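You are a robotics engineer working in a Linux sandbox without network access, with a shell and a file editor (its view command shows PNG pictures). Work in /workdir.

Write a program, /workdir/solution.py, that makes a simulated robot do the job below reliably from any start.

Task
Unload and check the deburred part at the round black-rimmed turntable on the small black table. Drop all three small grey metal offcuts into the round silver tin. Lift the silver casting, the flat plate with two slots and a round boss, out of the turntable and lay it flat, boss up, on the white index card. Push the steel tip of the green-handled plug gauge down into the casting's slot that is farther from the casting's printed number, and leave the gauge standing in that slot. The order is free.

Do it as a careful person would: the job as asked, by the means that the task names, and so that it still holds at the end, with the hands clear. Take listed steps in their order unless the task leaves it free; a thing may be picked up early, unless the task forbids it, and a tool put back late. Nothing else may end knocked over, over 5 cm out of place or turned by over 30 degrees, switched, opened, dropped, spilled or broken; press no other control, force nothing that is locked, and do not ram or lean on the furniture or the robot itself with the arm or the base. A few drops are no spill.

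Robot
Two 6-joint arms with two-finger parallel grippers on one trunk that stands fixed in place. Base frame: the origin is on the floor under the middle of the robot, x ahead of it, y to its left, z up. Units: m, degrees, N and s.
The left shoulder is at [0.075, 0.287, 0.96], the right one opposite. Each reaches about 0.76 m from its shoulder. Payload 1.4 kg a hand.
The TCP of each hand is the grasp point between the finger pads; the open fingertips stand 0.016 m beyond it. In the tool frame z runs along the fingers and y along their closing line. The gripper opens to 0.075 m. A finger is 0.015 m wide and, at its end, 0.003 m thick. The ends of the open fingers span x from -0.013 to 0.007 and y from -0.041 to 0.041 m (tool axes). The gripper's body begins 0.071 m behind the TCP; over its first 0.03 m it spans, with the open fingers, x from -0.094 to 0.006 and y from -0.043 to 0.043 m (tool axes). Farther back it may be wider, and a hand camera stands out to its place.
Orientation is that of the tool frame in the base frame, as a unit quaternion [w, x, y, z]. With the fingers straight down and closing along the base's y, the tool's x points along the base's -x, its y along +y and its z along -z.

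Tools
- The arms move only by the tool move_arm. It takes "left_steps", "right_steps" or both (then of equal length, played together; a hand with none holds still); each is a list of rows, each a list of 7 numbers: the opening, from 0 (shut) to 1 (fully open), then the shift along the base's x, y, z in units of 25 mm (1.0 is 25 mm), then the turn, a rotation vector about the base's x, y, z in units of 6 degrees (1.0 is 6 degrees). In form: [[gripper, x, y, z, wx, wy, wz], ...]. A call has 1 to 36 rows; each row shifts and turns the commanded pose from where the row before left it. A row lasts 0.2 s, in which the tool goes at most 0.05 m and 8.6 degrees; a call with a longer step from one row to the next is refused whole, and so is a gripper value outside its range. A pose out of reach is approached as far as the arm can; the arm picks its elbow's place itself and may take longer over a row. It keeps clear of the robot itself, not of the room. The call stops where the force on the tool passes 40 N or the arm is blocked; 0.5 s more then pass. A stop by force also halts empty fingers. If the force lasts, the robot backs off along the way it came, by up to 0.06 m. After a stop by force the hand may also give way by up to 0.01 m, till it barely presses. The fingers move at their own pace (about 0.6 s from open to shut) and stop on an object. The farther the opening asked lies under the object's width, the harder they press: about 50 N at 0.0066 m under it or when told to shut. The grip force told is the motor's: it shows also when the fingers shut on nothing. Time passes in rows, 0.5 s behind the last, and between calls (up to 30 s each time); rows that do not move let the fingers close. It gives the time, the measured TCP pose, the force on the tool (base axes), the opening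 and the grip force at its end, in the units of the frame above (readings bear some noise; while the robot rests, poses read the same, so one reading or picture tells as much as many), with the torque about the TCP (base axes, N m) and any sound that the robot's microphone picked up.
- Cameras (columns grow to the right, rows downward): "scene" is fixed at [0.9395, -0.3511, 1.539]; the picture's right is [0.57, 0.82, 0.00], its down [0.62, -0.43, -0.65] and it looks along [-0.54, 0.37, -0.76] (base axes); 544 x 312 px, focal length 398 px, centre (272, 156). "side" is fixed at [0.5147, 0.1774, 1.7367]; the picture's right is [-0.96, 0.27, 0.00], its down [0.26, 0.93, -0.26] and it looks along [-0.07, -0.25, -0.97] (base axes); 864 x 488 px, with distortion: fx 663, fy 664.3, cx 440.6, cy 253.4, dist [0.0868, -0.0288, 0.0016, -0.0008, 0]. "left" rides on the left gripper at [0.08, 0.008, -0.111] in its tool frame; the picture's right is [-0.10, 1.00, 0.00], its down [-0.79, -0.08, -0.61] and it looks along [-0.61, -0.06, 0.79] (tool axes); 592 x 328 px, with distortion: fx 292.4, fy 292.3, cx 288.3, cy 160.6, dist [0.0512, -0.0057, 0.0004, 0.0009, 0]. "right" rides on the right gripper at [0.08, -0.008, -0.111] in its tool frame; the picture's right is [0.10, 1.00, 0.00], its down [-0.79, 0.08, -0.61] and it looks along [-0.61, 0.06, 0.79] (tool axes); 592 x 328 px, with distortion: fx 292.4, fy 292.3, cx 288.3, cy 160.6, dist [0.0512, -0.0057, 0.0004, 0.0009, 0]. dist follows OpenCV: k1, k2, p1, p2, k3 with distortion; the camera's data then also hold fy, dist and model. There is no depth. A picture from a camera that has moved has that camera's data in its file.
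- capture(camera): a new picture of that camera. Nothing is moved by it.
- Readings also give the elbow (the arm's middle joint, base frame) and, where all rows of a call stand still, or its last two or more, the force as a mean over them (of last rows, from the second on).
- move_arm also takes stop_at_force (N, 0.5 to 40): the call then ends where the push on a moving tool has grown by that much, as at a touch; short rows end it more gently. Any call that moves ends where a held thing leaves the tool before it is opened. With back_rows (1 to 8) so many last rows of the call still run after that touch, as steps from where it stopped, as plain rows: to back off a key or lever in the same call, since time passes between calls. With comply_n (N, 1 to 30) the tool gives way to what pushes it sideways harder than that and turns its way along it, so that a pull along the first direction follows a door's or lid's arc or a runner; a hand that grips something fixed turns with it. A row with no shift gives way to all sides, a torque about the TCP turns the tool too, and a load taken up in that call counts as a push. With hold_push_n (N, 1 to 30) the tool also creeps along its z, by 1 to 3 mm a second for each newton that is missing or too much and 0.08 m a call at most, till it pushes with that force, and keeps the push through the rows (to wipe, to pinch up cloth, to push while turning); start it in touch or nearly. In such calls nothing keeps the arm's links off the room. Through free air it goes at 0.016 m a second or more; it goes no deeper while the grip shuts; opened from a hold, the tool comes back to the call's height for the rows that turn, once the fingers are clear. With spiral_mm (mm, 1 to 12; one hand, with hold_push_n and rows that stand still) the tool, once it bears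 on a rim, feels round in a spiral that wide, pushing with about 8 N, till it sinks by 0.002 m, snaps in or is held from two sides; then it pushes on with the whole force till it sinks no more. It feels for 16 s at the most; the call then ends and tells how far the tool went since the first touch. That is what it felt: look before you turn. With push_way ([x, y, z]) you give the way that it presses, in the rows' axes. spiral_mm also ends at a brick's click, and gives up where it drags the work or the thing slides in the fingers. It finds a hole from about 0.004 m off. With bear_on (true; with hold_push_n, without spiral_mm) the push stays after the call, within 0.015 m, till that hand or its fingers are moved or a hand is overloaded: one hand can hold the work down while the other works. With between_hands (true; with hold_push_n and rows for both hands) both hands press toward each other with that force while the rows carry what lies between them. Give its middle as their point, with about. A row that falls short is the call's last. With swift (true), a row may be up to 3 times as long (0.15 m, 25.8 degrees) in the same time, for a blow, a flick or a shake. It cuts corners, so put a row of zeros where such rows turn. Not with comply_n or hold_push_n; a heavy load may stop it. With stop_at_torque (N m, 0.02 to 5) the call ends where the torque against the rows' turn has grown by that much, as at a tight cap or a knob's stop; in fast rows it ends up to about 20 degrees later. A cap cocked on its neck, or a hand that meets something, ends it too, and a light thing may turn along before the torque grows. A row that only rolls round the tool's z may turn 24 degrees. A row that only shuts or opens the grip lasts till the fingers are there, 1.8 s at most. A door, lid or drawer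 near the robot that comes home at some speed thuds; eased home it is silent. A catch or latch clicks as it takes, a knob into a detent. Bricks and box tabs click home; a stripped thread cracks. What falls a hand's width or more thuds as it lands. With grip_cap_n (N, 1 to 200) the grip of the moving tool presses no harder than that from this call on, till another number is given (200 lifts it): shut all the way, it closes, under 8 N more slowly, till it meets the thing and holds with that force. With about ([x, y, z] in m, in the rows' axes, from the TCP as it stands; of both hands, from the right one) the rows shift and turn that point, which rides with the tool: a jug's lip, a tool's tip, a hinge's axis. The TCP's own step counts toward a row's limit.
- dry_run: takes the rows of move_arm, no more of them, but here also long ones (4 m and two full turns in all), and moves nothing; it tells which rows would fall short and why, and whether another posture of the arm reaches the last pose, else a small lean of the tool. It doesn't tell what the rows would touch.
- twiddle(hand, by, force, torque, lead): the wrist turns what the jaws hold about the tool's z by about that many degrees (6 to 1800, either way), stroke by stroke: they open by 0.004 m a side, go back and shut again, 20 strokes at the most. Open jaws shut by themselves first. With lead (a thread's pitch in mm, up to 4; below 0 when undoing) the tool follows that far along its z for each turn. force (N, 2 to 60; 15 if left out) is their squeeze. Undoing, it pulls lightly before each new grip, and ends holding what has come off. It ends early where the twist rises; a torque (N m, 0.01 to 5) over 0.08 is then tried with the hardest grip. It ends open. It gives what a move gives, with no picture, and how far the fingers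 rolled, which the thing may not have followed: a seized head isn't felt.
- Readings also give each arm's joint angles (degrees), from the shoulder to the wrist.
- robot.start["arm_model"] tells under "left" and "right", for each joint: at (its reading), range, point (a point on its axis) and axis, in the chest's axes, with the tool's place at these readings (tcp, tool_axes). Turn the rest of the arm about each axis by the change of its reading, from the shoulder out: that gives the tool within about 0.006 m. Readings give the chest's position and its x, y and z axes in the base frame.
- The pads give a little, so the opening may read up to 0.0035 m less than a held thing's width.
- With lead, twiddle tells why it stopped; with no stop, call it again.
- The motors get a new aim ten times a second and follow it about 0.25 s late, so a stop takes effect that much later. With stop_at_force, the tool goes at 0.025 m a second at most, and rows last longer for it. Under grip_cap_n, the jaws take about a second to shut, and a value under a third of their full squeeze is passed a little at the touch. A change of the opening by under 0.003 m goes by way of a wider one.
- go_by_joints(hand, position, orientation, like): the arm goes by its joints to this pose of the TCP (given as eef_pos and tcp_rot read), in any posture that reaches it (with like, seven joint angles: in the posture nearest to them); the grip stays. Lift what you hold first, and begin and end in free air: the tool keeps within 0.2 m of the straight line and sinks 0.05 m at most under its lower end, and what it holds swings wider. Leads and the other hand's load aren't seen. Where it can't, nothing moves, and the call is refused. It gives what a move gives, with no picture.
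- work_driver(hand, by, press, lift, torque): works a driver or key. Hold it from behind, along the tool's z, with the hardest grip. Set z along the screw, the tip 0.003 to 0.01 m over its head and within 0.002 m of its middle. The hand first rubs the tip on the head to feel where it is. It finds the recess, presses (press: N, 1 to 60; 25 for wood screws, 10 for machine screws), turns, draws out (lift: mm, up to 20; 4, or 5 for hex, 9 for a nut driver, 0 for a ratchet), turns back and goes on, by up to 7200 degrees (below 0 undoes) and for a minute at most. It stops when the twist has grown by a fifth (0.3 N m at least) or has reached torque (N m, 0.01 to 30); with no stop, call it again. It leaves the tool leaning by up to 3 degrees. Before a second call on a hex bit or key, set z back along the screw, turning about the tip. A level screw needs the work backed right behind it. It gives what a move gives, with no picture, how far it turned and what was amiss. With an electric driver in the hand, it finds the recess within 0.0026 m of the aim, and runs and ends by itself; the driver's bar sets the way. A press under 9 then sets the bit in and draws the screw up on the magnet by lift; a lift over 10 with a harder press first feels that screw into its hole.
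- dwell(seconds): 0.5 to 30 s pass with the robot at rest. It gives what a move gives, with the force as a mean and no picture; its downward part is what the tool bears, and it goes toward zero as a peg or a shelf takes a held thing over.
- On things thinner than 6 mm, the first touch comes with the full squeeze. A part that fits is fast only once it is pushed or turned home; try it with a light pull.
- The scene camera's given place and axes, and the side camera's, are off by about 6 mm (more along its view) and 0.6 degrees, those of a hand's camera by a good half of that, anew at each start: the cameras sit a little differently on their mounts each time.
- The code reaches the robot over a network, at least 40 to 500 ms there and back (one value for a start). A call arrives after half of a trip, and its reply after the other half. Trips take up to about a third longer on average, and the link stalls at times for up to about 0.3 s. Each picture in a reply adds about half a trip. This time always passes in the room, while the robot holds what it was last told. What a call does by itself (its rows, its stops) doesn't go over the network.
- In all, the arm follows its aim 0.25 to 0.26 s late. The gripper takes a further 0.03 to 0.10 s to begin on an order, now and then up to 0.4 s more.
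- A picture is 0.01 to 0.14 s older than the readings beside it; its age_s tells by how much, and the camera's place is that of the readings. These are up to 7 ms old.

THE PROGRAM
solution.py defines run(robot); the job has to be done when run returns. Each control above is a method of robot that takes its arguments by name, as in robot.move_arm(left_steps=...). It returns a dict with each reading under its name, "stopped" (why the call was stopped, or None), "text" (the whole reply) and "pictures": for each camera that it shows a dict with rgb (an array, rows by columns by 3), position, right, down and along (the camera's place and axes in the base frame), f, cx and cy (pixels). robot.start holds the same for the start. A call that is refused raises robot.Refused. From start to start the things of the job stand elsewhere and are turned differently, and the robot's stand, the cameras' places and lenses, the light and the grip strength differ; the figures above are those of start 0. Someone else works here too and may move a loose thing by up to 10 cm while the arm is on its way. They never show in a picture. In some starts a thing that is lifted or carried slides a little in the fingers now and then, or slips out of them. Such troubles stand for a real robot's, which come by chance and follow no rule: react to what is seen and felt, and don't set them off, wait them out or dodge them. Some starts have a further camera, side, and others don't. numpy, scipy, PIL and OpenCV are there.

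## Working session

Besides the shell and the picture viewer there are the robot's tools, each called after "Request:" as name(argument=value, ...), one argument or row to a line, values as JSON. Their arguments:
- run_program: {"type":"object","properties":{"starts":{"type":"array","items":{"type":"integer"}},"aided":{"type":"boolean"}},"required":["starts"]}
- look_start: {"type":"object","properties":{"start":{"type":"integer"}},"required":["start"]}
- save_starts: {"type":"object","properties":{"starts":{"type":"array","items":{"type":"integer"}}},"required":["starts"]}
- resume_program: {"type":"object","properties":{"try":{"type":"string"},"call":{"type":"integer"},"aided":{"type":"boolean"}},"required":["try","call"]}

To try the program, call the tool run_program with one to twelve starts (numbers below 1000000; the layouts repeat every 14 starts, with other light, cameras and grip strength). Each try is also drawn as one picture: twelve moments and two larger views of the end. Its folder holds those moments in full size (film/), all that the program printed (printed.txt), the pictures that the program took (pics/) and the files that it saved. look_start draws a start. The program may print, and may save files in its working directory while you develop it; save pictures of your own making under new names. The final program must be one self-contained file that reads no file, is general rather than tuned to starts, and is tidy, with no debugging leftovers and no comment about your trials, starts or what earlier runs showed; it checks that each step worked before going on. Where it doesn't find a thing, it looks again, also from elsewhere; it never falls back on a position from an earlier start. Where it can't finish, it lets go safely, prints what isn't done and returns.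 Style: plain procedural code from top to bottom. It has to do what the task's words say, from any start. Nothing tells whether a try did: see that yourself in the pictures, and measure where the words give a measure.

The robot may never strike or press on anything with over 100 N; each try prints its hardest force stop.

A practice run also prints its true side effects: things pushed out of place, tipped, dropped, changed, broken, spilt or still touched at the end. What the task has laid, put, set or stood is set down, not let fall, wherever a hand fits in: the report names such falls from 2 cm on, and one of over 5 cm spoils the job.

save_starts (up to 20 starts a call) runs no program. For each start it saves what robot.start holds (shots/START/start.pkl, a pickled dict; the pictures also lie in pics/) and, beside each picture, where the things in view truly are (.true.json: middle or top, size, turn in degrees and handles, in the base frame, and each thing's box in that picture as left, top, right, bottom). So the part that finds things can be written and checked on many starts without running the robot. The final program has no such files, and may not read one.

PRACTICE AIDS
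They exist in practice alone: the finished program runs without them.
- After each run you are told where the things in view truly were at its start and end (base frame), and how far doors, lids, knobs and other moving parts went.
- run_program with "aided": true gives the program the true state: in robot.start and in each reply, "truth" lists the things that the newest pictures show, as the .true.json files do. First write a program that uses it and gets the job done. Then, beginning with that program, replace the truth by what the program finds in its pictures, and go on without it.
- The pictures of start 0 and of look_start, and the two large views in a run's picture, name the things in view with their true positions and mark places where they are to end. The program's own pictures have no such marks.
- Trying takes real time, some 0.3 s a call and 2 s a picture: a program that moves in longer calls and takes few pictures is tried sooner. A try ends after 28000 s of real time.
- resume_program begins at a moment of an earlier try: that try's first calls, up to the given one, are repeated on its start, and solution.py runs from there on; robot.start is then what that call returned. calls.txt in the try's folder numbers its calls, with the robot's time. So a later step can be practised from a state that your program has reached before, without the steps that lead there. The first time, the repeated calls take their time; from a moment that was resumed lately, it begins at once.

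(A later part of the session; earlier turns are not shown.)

```bash
cd /workdir && cat src/5_job.py
```

```text
# ---------------------------------------------------------------- picking up and letting go

HOVER = 0.06


def backed_off(T, height):
    """A hand pose drawn back to a height above itself, halfway between upward and along the fingers."""
    way = UP - T[:3, 2]
    return pose(way / way[2] * height) @ T


def just_above_table(T, opening, gap):
    """A hand pose shifted up or down till its fingertips are that far from the table."""
    tips = [(x, y * (opening / 2 + 0.003), 0.016) for x in (-0.007, 0.007) for y in (-1, 1)]
    return raised(T, TABLE_HEIGHT + gap - apply(T, tips)[:, 2].min())


def low_obstacles(cell, arm, without):
    """Obstacles for planning work right on the table's top, with the other arm parked."""
    table, *things = obstacles(cell, arm, without, parked=True)
    top, *fixtures = table["model"]["solids"]
    return [dict(table, model=dict(solids=[top]), T=raised(table["T"], -0.007)), dict(table, model=dict(solids=fixtures)), *things]


def grasp_penalty(cell, arm, T, opening, things, height=HOVER):
    """Bars a hand pose that can't be reached, and counts narrow gaps and earlier failures against it."""
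    if not reaches(arm, T, backed_off(T, height)):
        return np.inf
    penalty = 0
    for h in (0, 0.02, 0.04):
        penalty = max(penalty, tightness(clearance(arm, backed_off(T, h), opening, things), 0.002, 0.008))
        if penalty == np.inf:
            break
    return penalty + (max(12 - range_left(arm, T), 0) / 8) ** 2 + 2 * (nearness(T, cell["failed grasps"]) ** 10).sum()


def withdraw(cell, arm, height=HOVER):
    move_straight(cell, arm, backed_off(true_pose(arm), height), 0.012)


def approach(cell, arm, thing, grasp, opening, height):
    """Bring the open fingers round a thing, looking on the way; fails if anything is not as expected."""
    relative = np.linalg.inv(thing["T"]) @ grasp
    if not travel(cell, arm, backed_off(grasp, height), within=0.006):
        return False
    views = [hand_view(cell, arm), *fixed_views(cell)]
    if not all_in_place(cell, views):
        return False
    refine(views[:1], thing, others(cell, thing), freedom(thing) / 2)
    set_opening(cell, arm, opening)
    if move_straight(cell, arm, backed_off(thing["T"] @ relative, 0.02), 0.012, within=0.004):
        views = [hand_view(cell, arm)]
        if not is_missing(cell, thing, views):
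            refine(views, thing, others(cell, thing), freedom(thing) / 2)
            if move_straight(cell, arm, thing["T"] @ relative, within=0.0015):
                return True
    withdraw(cell, arm, 0.04)
    return False


def take(cell, arm, thing, grasp, opening, height=HOVER):
    """Grip a thing; tells whether the fingers hold something of its width."""
    if approach(cell, arm, thing, grasp, opening, height):
        set_opening(cell, arm, 0)
        thing["sure"] = False
        least, most = GRIP_WIDTHS[thing["kind"]]
        if least < arm["width"] < most:
            arm.update(held=thing, grip=np.linalg.inv(true_pose(arm)) @ thing["T"], held_width=arm["width"])
            return True
        set_opening(cell, arm, opening)
        withdraw(cell, arm, height)
    cell["failed grasps"] = np.r_[cell["failed grasps"], [grasp]]
    return False


GRIP_WIDTHS = dict(offcut=(0.004, 0.025), casting=(0.03, 0.045), gauge=(0.008, 0.02))


def still_holds(cell, arm):
    if arm["held"] and arm["width"] < arm["held_width"] / 2:
        arm["held"] = None
        bear(cell, arm, 0)
    return arm["held"] is not None


def measure_load(cell, arm, views, deviations):
    """Find how the held thing sits in the hand now; tells whether it was seen."""
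    thing = arm["held"]
    seen = refine(views, thing, others(cell, thing), deviations)[0] > LEAST_SUPPORT[thing["kind"]]
    if seen:
        arm["grip"] = np.linalg.inv(true_pose(arm)) @ thing["T"]
    thing["T"] = true_pose(arm) @ arm["grip"]
    return seen


def let_go(cell, arm, opening):
    bear(cell, arm, 0)
    arm["held"] = None
    set_opening(cell, arm, opening)


def all_views(cell):
    return [*(hand_view(cell, arm) for arm in cell["arms"].values()), *fixed_views(cell)]


# ---------------------------------------------------------------- offcuts

def plan_offcut_grasp(cell, offcut):
    """The arm, hand pose and opening with which to take an offcut across its width."""
    yaw, centre, options = heading(offcut["T"][:3, 0]), offcut["T"][:3, 3], []
    things = {side: low_obstacles(cell, arm, offcut) for side, arm in cell["arms"].items()}
    for arm, flip, skew, lean, side, opening in product(cell["arms"].values(), (0, 180), (0, -12, 12, -24, 24),
                                                        range(-32, 49, 8), (0, -6, 6, -12, 12, -20, 20), (0.034, 0.026)):
        T = turned("z", yaw + flip + skew) @ turned("x", side) @ hand_pose(0, lean)
        if joints_for(arm, pose(centre) @ T)[2] > 0:
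            T = just_above_table(pose(centre - 0.012 * T[:3, 2]) @ T, opening, 0.0015)
            cost = (skew / 15) ** 2 + (lean / 25) ** 2 + (side / 10) ** 2 + (0.034 - opening) / 0.01
            options.append((cost + np.linalg.norm(centre - arm["base"]) / 0.1, arm, T, opening))
    return best_option(options, lambda arm, T, opening: grasp_penalty(cell, arm, T, opening, things[arm["side"]]))[1]


def plan_drop(cell, arm):
    """The hand pose in which to let go of an offcut, as deep in the tin as is safe."""
    tin, things, options = one(cell, "tin"), obstacles(cell, arm), []
    outward = heading(tin["T"][:3, 3] - arm["base"])
    for swing, lean, back, height in product((0, -25, 25, -50, 50), range(0, 49, 8), (-0.01, 0, 0.01, 0.018),
                                             (0.02, 0.03, 0.045, 0.06)):
        T = hand_pose(outward + swing, lean)
        spot = tin["T"][:3, 3] + UP * height - back * turned("z", outward + swing)[:3, 0]
        cost = abs(swing) / 100 + abs(lean - 16) / 50 + abs(back) / 0.03 + height / 0.012
        options.append((cost, pose(spot - apply(T, arm["grip"][:3, 3])) @ T, 0.07 - height))

    def penalty(T, rise):
        if not reaches(arm, T, raised(T, rise)):
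            return np.inf
        return tightness(clearance(arm, T, arm["width"] + 0.012, things), 0.004, 0.012)

    return best_option(options, penalty)[1]


def drop_in_tin(cell, arm):
    """Carry the held offcut over the tin, make sure of the tin, and let go inside it."""
    tin = one(cell, "tin")
    for _ in range(4):
        if not tin["sure"]:
            survey(cell)
        plan = plan_drop(cell, arm)
        if not plan or not travel(cell, arm, raised(*plan), within=0.006) or not still_holds(cell, arm):
            return False
        goal, view = np.linalg.inv(tin["T"]) @ plan[0], hand_view(cell, arm)
        if is_missing(cell, tin, [view]):
            find_again(cell, "tin", [view, *fixed_views(cell)])
        else:
            refine([view], tin, others(cell, tin), spread(3, 0.01, 0.2), search=False)
            move_straight(cell, arm, tin["T"] @ goal, within=0.004)
            cell["things"] = others(cell, arm["held"])
            let_go(cell, arm, arm["held_width"] + 0.012)
            move_straight(cell, arm, raised(tin["T"] @ goal, plan[1]), 0.012)
            return True
    return False


def clear_offcuts(cell):
    for _ in range(12):
        if not cell["offcuts left"]:
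            return
        offcuts = [thing for thing in all_of(cell, "offcut") if thing["sure"]]
        if not offcuts:
            survey(cell)
            continue
        offcut = max(offcuts, key=lambda thing: thing["T"][1, 3])
        plan = plan_offcut_grasp(cell, offcut)
        if plan is None:
            offcut["sure"] = False
            continue
        arm, grasp, opening = plan
        park(cell, other_arm(cell, arm))
        if take(cell, arm, offcut, grasp, opening):
            withdraw(cell, arm)
            if still_holds(cell, arm) and drop_in_tin(cell, arm):
                cell["offcuts left"] -= 1


# ---------------------------------------------------------------- casting

CASTING_WEIGHT = 6.3
CASTING_OPENING = 0.06
CARRY_HEIGHT = 0.075


def casting_places(cell):
    """For each yaw, where the casting lies most nearly on the card's middle and clear of its neighbours."""
    card, things = one(cell, "card"), low_obstacles(cell, cell["arms"]["left"], one(cell, "casting"))[1:]
    centre, size = card["T"][:3, 3], 0.002
    grid = plane_grid(centre - 0.16, centre + 0.16, TABLE_HEIGHT, size)
    gaps = np.min([depth_outside(grid.reshape(-1, 3) + UP * z, things, 0.02) for z in (0.004, 0.02, 0.048)], 0)
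    spots = apply(card["T"], plane_grid((-0.046, -0.034), (0.047, 0.035), 0.002, size).reshape(-1, 3))
    off_centre = np.linalg.norm(apply(np.linalg.inv(card["T"]), spots)[:, :2] / [0.014, 0.010], axis=1)
    plate, places = SURFACES["casting"][SURFACES["casting"][:, 2] < 0.001], []
    for yaw in range(-180, 180, 5):
        i, j = ((spots[:, None, :2] + apply(turned("z", yaw), plate)[:, :2] - grid[0, 0, :2]) / size).round().astype(int).T
        costs = off_centre ** 1.5 + tightness(gaps.reshape(grid.shape[:2])[i, j].min(0), 0.002, 0.007)
        places.append((costs.min(), flat_pose(*spots[costs.argmin()], yaw)))
    return places


def plan_casting_place(arm, grip, places, things):
    """The cost and the hand pose of the best place for the casting, held as given."""
    def penalty(T):
        if not reaches(arm, T, raised(T, CARRY_HEIGHT)):
            return np.inf
        return tightness(clearance(arm, T, CASTING_OPENING, things), 0.004, 0.012)

    options = [(cost + (pivot / 6) ** 2, place @ np.linalg.inv(grip) @ turned("y", pivot))
               for cost, place in places for pivot in (0, -8, 8, -16, 16, -28, 28)]
    return best_option([(cost + (joints_for(arm, T)[5] / 90) ** 2, T) for cost, T in options], penalty)


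def plan_casting_grasp(cell, places):
    """The arm and the grasp round the boss that can both lift the casting and lay it on the card.

    The fingers close along the casting's length, so that its weight can't swing it between the pads.
    """
    casting, options = one(cell, "casting"), []
    things = {side: low_obstacles(cell, arm, casting) for side, arm in cell["arms"].items()}
    for arm, side, skew, lean in product(cell["arms"].values(), (-90, 90), (0, -6, 6, -12, 12), range(10, 71, 5)):
        T = casting["T"] @ pose(BOSS + UP * 0.005) @ hand_pose(side + skew, lean)
        options.append(((skew / 3) ** 2 + ((lean - 45) / 25) ** 2, arm, T))
    least = min(cost for cost, _ in places)

    def penalty(arm, T):
        if not reaches(arm, raised(T, 0.035)):
            return np.inf
        narrow = grasp_penalty(cell, arm, T, CASTING_OPENING, things[arm["side"]], 0.04)
        if narrow < np.inf:
            narrow += plan_casting_place(arm, np.linalg.inv(T) @ casting["T"], places, things[arm["side"]])[0] - least
        return narrow

    return best_option(options, penalty)[1]


def watch_card(cell, arm, grasp, places):
    """Set the other hand to watch the card, clear of the arm that will bring the casting."""
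    casting = one(cell, "casting")
    grip = np.linalg.inv(grasp) @ casting["T"]
    T, = plan_casting_place(arm, grip, places, low_obstacles(cell, arm, casting))[1]
    avoid = [part for hand in (T, raised(T, CARRY_HEIGHT), raised(grasp, 0.035))
             for part in (*arm_body(arm, hand), dict(casting, T=hand @ grip))]
    corners = apply(T @ grip, at_height(rectangle(0, 0, 0.14, 0.08), PLATE + 0.002))
    if not watch(cell, other_arm(cell, arm), corners, 0.3, avoid):
        park(cell, other_arm(cell, arm))


def set_down_casting(cell, arm, places):
    """Carry the casting over the card, check it and its neighbours, and lower it till it rests."""
    for height in (CARRY_HEIGHT, CARRY_HEIGHT, CARRY_HEIGHT, CARRY_HEIGHT):
        plan = plan_casting_place(arm, arm["grip"], places, low_obstacles(cell, arm, None))[1]
        if not plan or not travel(cell, arm, raised(*plan, height), low=True, within=0.008) or not still_holds(cell, arm):
            return False
        views = all_views(cell)
        measure_load(cell, arm, views, spread(3, 4))
        if all_in_place(cell, views):
            break
        places = casting_places(cell)
    plan = plan_casting_place(arm, arm["grip"], places, low_obstacles(cell, arm, None))[1]
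    if not plan:
        return False
    place = plan[0] @ arm["grip"]
    move_straight(cell, arm, raised(*plan, 0.015), 0.01, within=0.003)
    measure_load(cell, arm, all_views(cell), spread(3, 3))
    move_straight(cell, arm, raised(place @ np.linalg.inv(arm["grip"]), 0.005), 0.005, within=0.002)
    move_straight(cell, arm, raised(place @ np.linalg.inv(arm["grip"]), -0.002), 0.003)
    return still_holds(cell, arm)


def casting_is_placed(cell):
    casting, card = one(cell, "casting"), one(cell, "card")
    x, y, z = np.abs(apply(np.linalg.inv(card["T"]), middle(casting)))
    return casting["sure"] and tilt(casting["T"]) < 2.5 and x < 0.05 and y < 0.036 and z < 0.006


def place_casting(cell):
    casting = one(cell, "casting")
    for _ in range(4):
        if not casting["sure"]:
            survey(cell)
        if casting_is_placed(cell):
            return
        places = casting_places(cell)
        plan = plan_casting_grasp(cell, places)
        if plan is None:
            return
        arm, grasp = plan
        park(cell, arm)
        watch_card(cell, arm, grasp, places)
        if not take(cell, arm, casting, grasp, CASTING_OPENING, 0.04):
            continue
        start, arm["load_point"] = true_pose(arm), apply(arm["grip"], (0.006, 0, 0.01))
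        bear(cell, arm, CASTING_WEIGHT)
        move_straight(cell, arm, raised(start, 0.035), 0.005, within=0.005)
        if still_holds(cell, arm):
            measure_load(cell, arm, [hand_view(cell, arm), *fixed_views(cell)], spread(3, 5))
            set_down_casting(cell, arm, places)
        let_go(cell, arm, CASTING_OPENING)
        withdraw(cell, arm, 0.045)
        casting["sure"] = refine(all_views(cell), casting, others(cell, casting), spread(4, 3, 2, 2))[0] > LEAST_SUPPORT["casting"]


# ---------------------------------------------------------------- gauge

GAUGE_OPENING = 0.036


def gauge_grip(facing, lean, from_tip):
    """Where the lying gauge is in the tool frame when it is taken across its handle."""
    T = hand_pose(facing, lean)
    T = just_above_table(pose(apply(GAUGE_LYING, UP * from_tip) - 0.011 * T[:3, 2]) @ T, GAUGE_OPENING, 0.0007)
    return np.linalg.inv(T) @ GAUGE_LYING


def slot_bottom(cell):
    """The middle of the slot that is farther from the number, on the card."""
    return one(cell, "casting")["T"] @ pose(SLOT * [1, -cell["number side"], 0])


def plan_insertion(cell, arm, grip, things):
    """The cost and the hand pose that best stands the gauge, held as given, in its slot."""
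    def penalty(T):
        if not reaches(arm, T, raised(T, 0.04), backed_off(T, 0.03)):
            return np.inf
        return tightness(clearance(arm, T, GAUGE_OPENING, things), 0.005, 0.015)

    poses = [pose(slot_bottom(cell)[:3, 3]) @ turned("z", yaw) @ np.linalg.inv(grip) for yaw in range(0, 360, 6)]
    return best_option([((joints_for(arm, T)[4] / 25) ** 2 + (joints_for(arm, T)[5] / 60) ** 2, T) for T in poses], penalty)


def standing_grips(cell):
    """The grips from which the gauge can be stood in its slot, each with its cost and its arm."""
    options = []
    for arm in cell["arms"].values():
        things = low_obstacles(cell, arm, one(cell, "gauge"))
        for facing, lean in [(180, lean) for lean in range(-45, -14, 5)] + [(0, 45), (0, 55)]:
            grip = gauge_grip(facing, lean, 0.071)
            cost = plan_insertion(cell, arm, grip, things)[0] + ((abs(lean) - 35) / 15) ** 2
            if cost < np.inf:
                options.append((cost, arm, grip))
    return options


def plan_gauge_grasp(cell, lying, grips, things):
    """The cost, the arm and the best of some grips for the gauge as it lies."""
    return best_option(grips, lambda arm, grip: grasp_penalty(cell, arm, lying @ np.linalg.inv(grip), GAUGE_OPENING,
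                                                              things[arm["side"]], 0.04))


def plan_gauge_turn(cell, grips, things):
    """An arm, a grip and a new place for the gauge, from which it can be taken in a standing grip."""
    gauge, table = one(cell, "gauge"), one(cell, "table")
    turning = [((lean / 25) ** 2 + abs(from_tip - 0.05) / 0.03, arm, gauge_grip(facing, lean, from_tip)) for arm, facing, lean, from_tip
               in product(cell["arms"].values(), (0, 180), range(-24, 49, 12), (0.042, 0.055, 0.07))]
    turning = [(cost + grasp_penalty(cell, arm, gauge["T"] @ np.linalg.inv(grip), GAUGE_OPENING, things[arm["side"]], 0.04), arm, grip)
               for cost, arm, grip in turning]
    options = []
    for spot, yaw in product(plane_grid(middle(gauge) - 0.2, middle(gauge) + 0.2, 0, 0.015).reshape(-1, 3), range(0, 360, 15)):
        lying = flat_pose(*spot, yaw) @ GAUGE_LYING
        margin = inside_table(table, apply(lying, [UP * 0, UP * 0.085])).min()
        if margin > 0.004:
            options.append((np.linalg.norm(spot[:2] - middle(gauge)[:2]) / 0.05 + max(0.012 - margin, 0) / 0.008, lying))
    least = min(cost for cost, _, _ in grips)
    grips = [option for option in grips if option[0] < least + 1.2]

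    def penalty(lying):
        if not any(range_left(arm, lying @ np.linalg.inv(grip)) > 2 for _, arm, grip in grips):
            return np.inf
        narrow = tightness(depth_outside(apply(lying, SURFACES["gauge"]), things["left"][1:]).min(), 0.005, 0.015)
        if narrow < np.inf:
            narrow += plan_gauge_grasp(cell, lying, grips, things)[0] - least
        if narrow < np.inf:
            narrow += plan_gauge_grasp(cell, lying, turning, things)[0]
        return narrow

    plan = best_option(options, penalty)[1]
    return plan and (*plan_gauge_grasp(cell, *plan, turning, things)[1], *plan)


def turn_gauge(cell, arm, grip, lying):
    """Lay the gauge down in a new place, keeping it low over the table."""
    gauge = one(cell, "gauge")
    park(cell, other_arm(cell, arm))
    if not take(cell, arm, gauge, gauge["T"] @ np.linalg.inv(grip), GAUGE_OPENING, 0.04):
        return
    start = true_pose(arm)
    move_straight(cell, arm, raised(start, 0.02), within=0.005)
    goal = lying @ np.linalg.inv(arm["grip"])
    if not travel(cell, arm, raised(goal, 0.02), low=True):
        goal = start
    hand_view(cell, arm)
    if still_holds(cell, arm):
        move_straight(cell, arm, goal, 0.005, within=0.0015)
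    let_go(cell, arm, GAUGE_OPENING)
    withdraw(cell, arm, 0.04)
    gauge["T"] = lying
    gauge["sure"] = refine([hand_view(cell, arm)], gauge, others(cell, gauge), SLIDING)[0] > LEAST_SUPPORT["gauge"]


def watch_slot(cell, arm, grip):
    """Set the other hand to look along the slot, clear of the arm that will bring the gauge."""
    T, = plan_insertion(cell, arm, grip, low_obstacles(cell, arm, one(cell, "gauge")))[1]
    avoid = [part for hand in (T, raised(T, 0.04), backed_off(T, 0.03)) for part in arm_body(arm, hand)]
    targets = apply(slot_bottom(cell), [(x, 0, z) for x in (-0.02, 0, 0.02) for z in (0.017, 0.035, 0.055)])
    if not watch(cell, other_arm(cell, arm), targets, 0.2, avoid, along=heading(slot_bottom(cell)[:3, 0])):
        park(cell, other_arm(cell, arm))


def measure_gauge(cell, arm):
    """Find the held gauge against the casting itself, in both hands' views and the fixed ones."""
    casting, views = one(cell, "casting"), all_views(cell)
    for view in views[:2]:
        fit([view], [casting], [(view, view["T"], spread(1, 0.2))], (1.5, 1), others(cell, casting))
    return measure_load(cell, arm, views, spread(2, 2)) and not is_missing(cell, casting, views)


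def tip_in_slot(cell):
    """The end of the gauge's tip, measured from the bottom of its slot."""
    return apply(np.linalg.inv(slot_bottom(cell)), one(cell, "gauge")["T"][:3, 3])


def hand_for_tip(cell, arm, tip):
    """The hand pose that holds the gauge upright with its tip at a place measured from the slot's bottom."""
    gauge = one(cell, "gauge")["T"]
    axis = np.cross(gauge[:3, 2], UP)
    step = np.r_[apply(slot_bottom(cell), tip) - gauge[:3, 3], unit(axis) * np.radians(tilt(gauge))]
    return nudge(true_pose(arm), step, gauge[:3, 3])


def insert_gauge(cell, arm):
    """Line the held gauge up over the slot and push it home; tells whether it stands on the bottom."""
    plan = plan_insertion(cell, arm, arm["grip"], low_obstacles(cell, arm, None))[1]
    if not plan or not travel(cell, arm, raised(*plan, PLATE + 0.02), low=True):
        return False
    for height in (0.008, 0.003):
        if not still_holds(cell, arm) or not measure_gauge(cell, arm):
            return False
        move_straight(cell, arm, hand_for_tip(cell, arm, UP * (PLATE + height)), 0.004, within=0.0008)
    measure_gauge(cell, arm)
    for across in (0, 0.002, -0.002, 0.004, -0.004, 0.006, -0.006):
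        move_straight(cell, arm, hand_for_tip(cell, arm, (0, across, PLATE - 0.007)), 0.001)
        P('tip', tip_in_slot(cell) * 1e3, 'tilt %.1f' % tilt(arm["held"]["T"]), vs_truth(arm["held"]))
        if tip_in_slot(cell)[2] < PLATE - 0.004:
            break
    for depth in (0.004, -0.006, -0.001):
        move_straight(cell, arm, hand_for_tip(cell, arm, tip_in_slot(cell) * [1, 1, 0] + UP * depth), 0.002)
        measure_gauge(cell, arm)
        P('tip', tip_in_slot(cell) * 1e3, 'tilt %.1f' % tilt(arm["held"]["T"]), vs_truth(arm["held"]))
    return tip_in_slot(cell)[2] < 0.004


def gauge_is_standing(cell):
    gauge, (along, across, height) = one(cell, "gauge"), np.abs(tip_in_slot(cell))
    return gauge["sure"] and tilt(gauge["T"]) < 10 and along < 0.025 and across < 0.005 and height < 0.006


def stand_gauge(cell):
    gauge = one(cell, "gauge")
    for _ in range(2):
        if not gauge["sure"]:
            survey(cell)
        if gauge_is_standing(cell):
            return
        grips = standing_grips(cell)
        things = {side: low_obstacles(cell, arm, gauge) for side, arm in cell["arms"].items()}
        cost, plan = plan_gauge_grasp(cell, gauge["T"], grips, things)
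        if cost > 5:
            turn_gauge(cell, *plan_gauge_turn(cell, grips, things))
            continue
        arm, grip = plan
        watch_slot(cell, arm, grip)
        if not take(cell, arm, gauge, gauge["T"] @ np.linalg.inv(grip), GAUGE_OPENING, 0.04):
            continue
        move_straight(cell, arm, raised(true_pose(arm), 0.03), within=0.005)
        measure_load(cell, arm, [hand_view(cell, arm)], spread(1.5, 2))
        insert_gauge(cell, arm)
        let_go(cell, arm, GAUGE_OPENING)
        withdraw(cell, arm, 0.03)
        gauge["sure"] = refine(all_views(cell), gauge, others(cell, gauge), spread(2, 4))[0] > LEAST_SUPPORT["gauge"]


# ---------------------------------------------------------------- the job

def room(table):
    """Further things to keep clear of: the trunk's beam, the bench to the left, the pins round the turntable."""
    return [dict(kind="room", model=model([], [prism(*block)]), T=T) for block, T in (
        ((rectangle(30, 0, 280, 900), 0, 870), np.eye(4)),
        ((rectangle(0, 550, 2000, 500), -700, 700), table["T"]),
        ((circle(0, 0, 97), 0, 58), table["T"]))]


def set_up(robot):
    """The state of the work: both arms, the fixed cameras and the things found."""
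    start = robot.start
    cell = {"robot": robot, "arms": {}, "things": [], "room": [], "cameras": {}, "number side": 1,
            "surveys": 0, "offcuts left": 3, "empty spots": [], "failed grasps": np.zeros((0, 4, 4))}
    for side, y in (("left", 0.3), ("right", -0.3)):
        cell["arms"][side] = dict(side=side, base=np.array(start["chest position"]) + [0.06, y, 0], opening=FULL_OPENING,
                                  held=None, grip=None, load=0, load_point=np.zeros(3), droop=np.zeros(6), friction=FRICTION, samples=[],
                                  errors=ERROR_USUAL, seen_at=np.zeros((0, 4, 4)), local_errors=np.zeros((0, 6)))
    take_readings(cell, start)
    for side, arm in cell["arms"].items():
        arm.update(command=arm["read"], mount=camera_mount(arm, start["pictures"][side]))
    views = {name: make_view(start["pictures"][name]) for name in ("scene", "side") if name in start["pictures"]}
    for view in views.values():
        mask_arms(view, cell["arms"].values())
    table = find_table(list(views.values()))
    cell["things"].append(table)
    cell["cameras"] = {name: view["T"] for name, view in views.items()}
    cell["room"] = room(table)
    for kind in ("casting", "tin", "card", "gauge"):
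        find_again(cell, kind, list(views.values()))
    for thing in all_of(cell, "casting"):
        thing["sure"] = False
    return cell


def run(robot):
    cell = set_up(robot)
    survey(cell)
    clear_offcuts(cell)
    place_casting(cell)
    stand_gauge(cell)
    for arm in cell["arms"].values():
        park(cell, arm)
```

```bash
cd /workdir && cat src/debug.py; cat dev.py; cat build.sh; cat t13.py; cat mkres.py; cat ov.py
```

```text
# ================= debug hooks
import pickle, time, traceback, sys, copy
np.set_printoptions(precision=1, suppress=True, linewidth=220, legacy='1.25')
DBG = dict(calls=0, clock=0, pics=0, truth=None, depth=0, log=[], t0=time.time(), cell=None, moves=[])
NAMES={'finished casting':'casting','index card':'card','offcut tin':'tin','sprue offcut':'offcut','plug gauge':'gauge'}
DBGF=open('dbg.txt','w')
def P(*a): print('[%d]'%DBG['calls'], ' '*DBG['depth'], *a, file=DBGF, flush=True)
def mm(s): return '%s %s'%(np.array(s[:3])*1e3, np.degrees(s[3:]))
class Proxy:
    def __init__(s, r):
        s.r=r; s.start=r.start; s.Refused=r.Refused
        if OPT.get('noside') and 'pictures' in s.start: s.start['pictures'].pop('side',None)
    def __getattr__(s, n):
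        def f(**k):
            r=getattr(s.r,n)(**k); DBG['calls']+=1; DBG['clock']=r.get('clock',DBG['clock'])
            if r.get('truth'): DBG['truth']=r['truth']
            if n!='capture':
                extra=[l for l in r['text'].split('\n') if not l.startswith(('left_','right_','clock','chest')) and 'joints allow' not in l and not l.startswith('stops so far')]
                if r['stopped'] or extra: P('!!',r['stopped'],' | '.join(extra)[:400])
                DBG['moves'].append((DBG['calls'],k,{a:b for a,b in r.items() if a not in('text','truth','pictures')}))
            return r
        return f
def strip(cell):
    def th(t): return t and {k:v for k,v in t.items() if k!='model'}
    c={k:v for k,v in cell.items() if k not in('robot','things','arms','room')}
    c['things']=[th(t) for t in cell['things']]; c['room']=cell['room']
    c['arms']={s:dict(a,held=next((i for i,t in enumerate(cell['things']) if t is a['held']),None)) for s,a in cell['arms'].items()}
    return copy.deepcopy(c)
def unstrip(c,robot):
    c=copy.deepcopy(c); c['robot']=robot
    for t in c['things']: t['model']=MODELS[t['kind']]
    for a in c['arms'].values(): a['held']=None if a['held'] is None else c['things'][a['held']]
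    return c
def centre_of(t): return apply(t['T'],UP*.023) if t['kind']=='casting' else apply(t['T'],UP*.025) if t['kind']=='tin' else middle(t)
def vs_truth(t):
    if not DBG['truth'] or 'offset' not in DBG: return ''
    c=[(np.array(x['centre'])+DBG['offset'],x) for x in DBG['truth'] if NAMES.get(x['name'])==t['kind']]
    if not c: return 'unseen'
    p,x=min(c,key=lambda c:np.linalg.norm(c[0]-centre_of(t)))
    return 'err%s yaw %.0f/%s tilt %.1f/%s'%((centre_of(t)-p)*1e3,heading(t['T'][:3,0]),x['yaw'],tilt(t['T']),x['tilt'])
def show(cell):
    for t in cell['things']: P('  .',t['kind'],(centre_of(t)*1e3).round(),'sure' if t['sure'] else 'UNSURE','%.2f'%t.get('support',0),vs_truth(t))
def trace(name, after=None, before=None):
    f=globals()[name]
    def g(*a,**k):
        if before: before(*a,**k)
        DBG['depth']+=1
        try: r=f(*a,**k)
        finally: DBG['depth']-=1
        if after: after(r,*a,**k)
        else: P(name,'->',r if isinstance(r,(bool,np.bool_,type(None),float,int)) else type(r).__name__)
        return r
    globals()[name]=g
def t_view(v,cell,arm):
    e=hand_error(arm,arm['read']); DBG['pics']+=1
    sup=' '.join('%s %.2f/%d'%(t['kind'][:3],*s) for t in cell['things'] for s in [support([v],[t],others(cell,t))] if s[1]>3)
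    P('view',arm['side'],'e',mm(e),'d',mm(e-DBG['e0']),'' if len(arm['samples'])>DBG['n0'] else 'NOT REGISTERED',sup)
    DBG['log'].append(dict(call=DBG['calls'],cam=arm['side'],T=v['T'],K=v['K'],valid=np.packbits(v['valid']),cell=strip(cell),truth=DBG['truth']))
def b_view(cell,arm): DBG['e0']=hand_error(arm,arm['read']); DBG['n0']=len(arm['samples'])
def t_fixed(vs,cell):
    for k,(n,v) in enumerate(zip(cell['cameras'],vs)):
        DBG['log'].append(dict(call=DBG['calls']-len(vs)+1+k,cam=n,T=v['T'],K=v['K'],valid=np.packbits(v['valid']),cell=strip(cell),truth=DBG['truth']))
def t_move(name):
    def t(r,cell,arm,goal,*a,**k):
        if OPT.get('verbose') or not r: P(name,arm['side'],r,'n',DBG['calls']-DBG['c0'+name],'to',(goal[:3,3]*1e3).round(),'miss',mm(step_between(goal,true_pose(arm))),'F',arm['force'],'w %.1f'%(arm['width']*1e3))
    trace(name,t,lambda *a,**k:DBG.__setitem__('c0'+name,DBG['calls']))
def t_setup(cell,robot):
    DBG['cell']=cell
    c=[x for x in robot.start.get('truth') or [] if x['name']=='finished casting']; DBG['truth']=robot.start.get('truth')
    if c: DBG['offset']=one(cell,'table')['T'][:3,3]-[c[0]['centre'][0]+.0015,c[0]['centre'][1]+.0005,.74]; P('offset',DBG['offset']*1e3)
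    for a in cell['arms'].values(): P('mount',a['mount'][:3,3]*1e3)
def checkpoint(name):
    def b(cell,*a,**k):
        P('>>',name); DBG['log'].append(dict(call=DBG['calls'],mark=name,cell=strip(cell),offset=DBG.get('offset')))
    return b
trace('hand_view',t_view,b_view); trace('fixed_views',t_fixed); trace('set_up',t_setup)
t_move('travel'); t_move('move_straight')
trace('survey',lambda r,cell,*a,**k:(P('survey'),show(cell)),checkpoint('survey'))
trace('is_missing',lambda r,cell,t,v: r and P('MISSING',t['kind'],vs_truth(t)))
trace('find_again',lambda r,cell,kind,*a,**k: (not r or cell['surveys']) and P('find_again',kind,r,one(cell,kind) and vs_truth(one(cell,kind))))
trace('take',lambda r,cell,arm,t,*a,**k: P('take',t['kind'],r,'w %.1f'%(arm['width']*1e3),vs_truth(t),'F',arm['force']))
def pose_txt(T): return '%s az %.0f lean %.0f side %.0f'%((T[:3,3]*1e3).round(),heading(T[:3,1])-90,np.degrees(np.arcsin(-T[2,0])),np.degrees(np.arcsin(T[2,1])))
def t_plan(name):
    def t(r,*a,**k):
        DBG['planning']-=1
        def txt(x): return [txt(y) for y in x] if isinstance(x,(list,tuple)) else x['side'] if isinstance(x,dict) else pose_txt(x) if getattr(x,'shape',0)==(4,4) else round(float(x),3) if isinstance(x,float) else x
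        if not DBG['planning'] and name not in('plan_insertion',): P(name,'%.1fs'%(time.time()-DBG['tp']),txt(r))
    def b(*a,**k):
        if not DBG['planning']: DBG['tp']=time.time()
        DBG['planning']+=1
    DBG['planning']=0; trace(name,t,b)
for n in list(globals()):
    if n.startswith('plan_'): t_plan(n)
trace('measure_load',lambda r,cell,arm,views,*a,**k: P('measure_load',r,'sup',['%.2f/%d'%support([v],[arm['held']],others(cell,arm['held'])) for v in views],vs_truth(arm['held']),'grip',mm(step_between(DBG['g0'],arm['grip'])),'w %.1f'%(arm['width']*1e3)),lambda cell,arm,*a,**k:DBG.__setitem__('g0',arm['grip']))
for n in ('approach','drop_in_tin'): trace(n)
for n in ('clear_offcuts','place_casting','stand_gauge','set_down_casting','insert_gauge','turn_gauge'):
    if n in globals(): trace(n,None,checkpoint(n))
_run=run
def run(robot):
    robot=Proxy(robot)
    try:
        if 'experiment' in globals(): experiment(robot)
        else: _run(robot)
    except Exception: traceback.print_exc(file=sys.stdout); traceback.print_exc(file=DBGF)
    finally:
        if DBG['cell']: DBG['log'].append(dict(call=DBG['calls'],mark='end',cell=strip(DBG['cell']),offset=DBG.get('offset')))
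        pickle.dump(dict(log=DBG['log'],moves=DBG['moves']),open('log.pkl','wb')); P('clock %.0fs real %.0fs cpu %.0fs'%(DBG['clock'],time.time()-DBG['t0'],time.process_time()))
import glob,time,sys,pickle,json
exec(''.join(open(f).read() for f in sorted(glob.glob('/workdir/src/[0-9]_*.py'))))
from tools import load,truth,sheet,save,up,gam,rd
np.set_printoptions(precision=2,suppress=True,linewidth=200,legacy='1.25')
def overlay(view,things,k=2,box=None,g=.7,occ=()):
    im=up(gam(view['rgb'],g),k).copy(); im[up(view['valid'].astype(np.uint8),k)==0]//=2
    for t in things:
        e=edge_points(view,t,[*things,*occ],3)
        for p in e['pixels']: cv2.circle(im,tuple(int(x) for x in ((p+.5)*k-.5).round()),0,(255,0,0) if t.get('kind')=='table' else (255,255,0),-1)
    if box is not None:
        P=(project(view,box)*k).astype(int); a=np.maximum(P.min(0),0); b=P.max(0); im=im[a[1]:b[1],a[0]:b[0]]
    return im
NAMES={'finished casting':'casting','index card':'card','offcut tin':'tin','sprue offcut':'offcut','plug gauge':'gauge'}
def true_list(tr): return [(NAMES[t['name']],np.array(t['centre']),t['yaw']) for t in tr if t['name'] in NAMES]
import copy
def unstrip(c):
    c=copy.deepcopy(c)
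    for t in c['things']: t['model']=MODELS[t['kind']]
    for a in c['arms'].values(): a['held']=None if a['held'] is None else c['things'][a['held']]
    return c
def rundir(n):
    n=str(n).split(':'); return glob.glob('/workdir/runs/%03d_start%s'%(int(n[0]),n[1] if len(n)>1 else '*'))[0]
def runlog(n):
    R=pickle.load(open(rundir(n)+'/log.pkl','rb')); V=[l for l in R['log'] if 'cam' in l]
    F=[f[:-5] for f in sorted(glob.glob(rundir(n)+'/pics/*.json'),key=lambda f:int(f.split('/')[-1].split('_')[0])) if '.true' not in f and '/000_' not in f][-len(V):]
    for l,f in zip(V,F): assert f.endswith(l['cam']); l['file']=f
    return R
def logview(n,l):
    v=make_view(rd(l['file'])); v['Tpic']=v['T']; v['T']=l['T']; v['valid']=np.unpackbits(l['valid'])[:v['valid'].size].reshape(v['valid'].shape)>0
    c=unstrip(l['cell'])
    if l['cam'] in c['arms']: v['pivot']=(v['T']@np.linalg.inv(c['arms'][l['cam']]['mount']))[:3,3]
    return v,c
def mm(s): return '%s %s'%((np.array(s[:3])*1e3).round(1), np.degrees(s[3:]).round(2))
def fake_cell(s,offcuts=False):
    tr=true_list(truth(s)); c=[t for t in tr if t[0]=='casting'][0][1]; d=load(s)
    table=new_thing('table',pose((c[0]+.0015,c[1]+.0005,.74))); things=[table]
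    for k,p,y in tr:
        T=flat_pose(p[0],p[1],.74,y)
        if k=='casting': T=raised(T,.056)@turned('y',3.3)
        if k=='offcut':
            T=raised(T,.004)
            if not offcuts: continue
        if k=='gauge': T=flat_pose(p[0],p[1],.747,y+90)@turned('y',-90)@pose(-UP*.0425)
        things.append(new_thing(k,T))
    cell={"robot": None, "arms": {}, "things": things, "cameras": {}, "surveys": 0, "offcuts left": 3, "empty spots": [], "number side": 1, "failed grasps": np.zeros((0,4,4))}
    for side, y in (("left", 0.3), ("right", -0.3)):
        cell["arms"][side] = dict(side=side, base=np.array([0.06, y, .96]), opening=FULL_OPENING, held=None, grip=None, load=0, load_point=np.zeros(3), droop=np.zeros(6), friction=FRICTION, samples=[], errors=ERROR_USUAL, seen_at=np.zeros((0, 4, 4)), local_errors=np.zeros((0, 6)))
    take_readings(cell,d)
    for side,a in cell['arms'].items():
        a['mount']=np.linalg.inv(a['read'])@make_view(d['pictures'][side])['T']; a['read']=pose((.27,c[1]+.06 if side=='left' else -.42,.98))@hand_pose(0,0); a['command']=a['read']
    cell['room']=unstrip(pickle.load(open('/workdir/room.pkl','rb')))['room'] if False else room(table)
    return cell
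def pose_txt(T): return '%s az %.0f lean %.0f side %.0f'%((T[:3,3]*1e3).round(),heading(T[:3,1])-90,np.degrees(np.arcsin(-T[2,0])),np.degrees(np.arcsin(T[2,1])))
#!/bin/bash
# build.sh            -> final solution.py
# build.sh "dict(verbose=1)" [experiment.py] -> with debug hooks
cd /workdir; cat src/[0-9]_*.py > solution.py
if [ -n "$1" ]; then echo -e "\n\nOPT=$1" >> solution.py; cat src/debug.py >> solution.py; [ -n "$2" ] && cat "$2" >> solution.py; fi
python3 -m py_compile solution.py && wc -l solution.py; rm -rf __pycache__
from dev import *
def P(*a): pass
for s in [int(x) for x in sys.argv[1:]] or range(14):
    cell=fake_cell(s); casting=one(cell,'casting'); t0=time.time(); places=casting_places(cell)
    arm,T=plan_casting_grasp(cell,places); grip=np.linalg.inv(T)@casting['T']; t1=time.time()
    c,(H,)=plan_casting_place(arm,grip,places,low_obstacles(cell,arm,casting)); t2=time.time()
    print(s); 0 and print('start',s,'%.1fs %.1fs'%(t1-t0,t2-t1),arm['side'],pose_txt(T),'-> %.1f'%c,pose_txt(H),'off',((H@grip)[:2,3]-one(cell,'card')['T'][:2,3])*1e3)
    casting['T']=flat_pose(*(H@grip)[:3,3],heading((H@grip)[:3,0])); t0=time.time()
    grips=standing_grips(cell); gauge=one(cell,'gauge'); things={side:low_obstacles(cell,a,gauge) for side,a in cell['arms'].items()}
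    0 and print('   grips %.1fs'%(time.time()-t0),[(round(c,1),a['side'][0],round(np.degrees(np.arctan2(-g[0,2],-g[2,2])))) for c,a,g in grips]); t0=time.time()
    t0=time.time(); c,plan=plan_gauge_grasp(cell,gauge['T'],grips,things)
    if 0: print('   direct',c,plan[0]['side'],pose_txt(gauge['T']@np.linalg.inv(plan[1]))); lying=gauge['T']
    else:
        arm,grip,lying=plan_gauge_turn(cell,grips,things)
        print('   turn %.1fs'%(time.time()-t0),arm['side'],pose_txt(gauge['T']@np.linalg.inv(grip)),'->',pose_txt(lying@np.linalg.inv(grip)),'handle end',(apply(np.linalg.inv(one(cell,'table')['T'])@lying,UP*.085)[:2]*1e3).round(),'tip az',round(heading(-lying[:3,2])))
    c,(arm,grip)=plan_gauge_grasp(cell,lying,grips,things); T=lying@np.linalg.inv(grip)
    c2,(H,)=plan_insertion(cell,arm,grip,things[arm['side']])
    print('   pick %.1f'%c,arm['side'],pose_txt(T),joints_for(arm,T).round(),'insert %.1f'%c2,pose_txt(H),joints_for(arm,H).round())
"""mkres.py RUN CALL -> prints code that restores the cell logged last at or before CALL"""
from dev import *
import base64,zlib
R=pickle.load(open(rundir(sys.argv[1])+'/log.pkl','rb')); call=int(sys.argv[2])
l=[l for l in R['log'] if l['call']<=call][-1]; off=[x['offset'] for x in R['log'] if 'offset' in x][0]
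print('# state of call',l['call'],l.get('mark'),file=sys.stderr)
print('''def restore(robot):
    import base64,zlib
    c,off=pickle.loads(zlib.decompress(base64.b64decode(%r)))
    cell=unstrip(c,robot); DBG['cell']=cell; DBG['calls']=%d
    if off is not None: DBG['offset']=off
    if 'left_eef_pos' in robot.start: take_readings(cell,robot.start)
    return cell
'''%(base64.b64encode(zlib.compress(pickle.dumps((l['cell'],off)))),call))
from dev import *
n=sys.argv[1]; calls=[int(x) for x in sys.argv[2].split(',')]; k=float(sys.argv[3]) if len(sys.argv)>3 else 1
L={l['call']:l for l in runlog(n)['log'] if 'cam' in l}; ims=[]
for c in calls:
    v,cell=logview(n,L[c]); box=None
    if L[c]['cam'] in('scene','side'): box=apply(one(cell,'table')['T'],prism(TABLE_TOP,0,100)/1000)
    if len(sys.argv)>4: t=one(cell,sys.argv[4]); box=middle(t)+np.array(list(product((-1,1),repeat=3)))*(float(sys.argv[5]) if len(sys.argv)>5 else .05)
    ims.append(overlay(v,cell['things'],k,box))
save('v/a.png',sheet(ims,min(len(ims),max(1,1400//max(i.shape[1] for i in ims)))))
```

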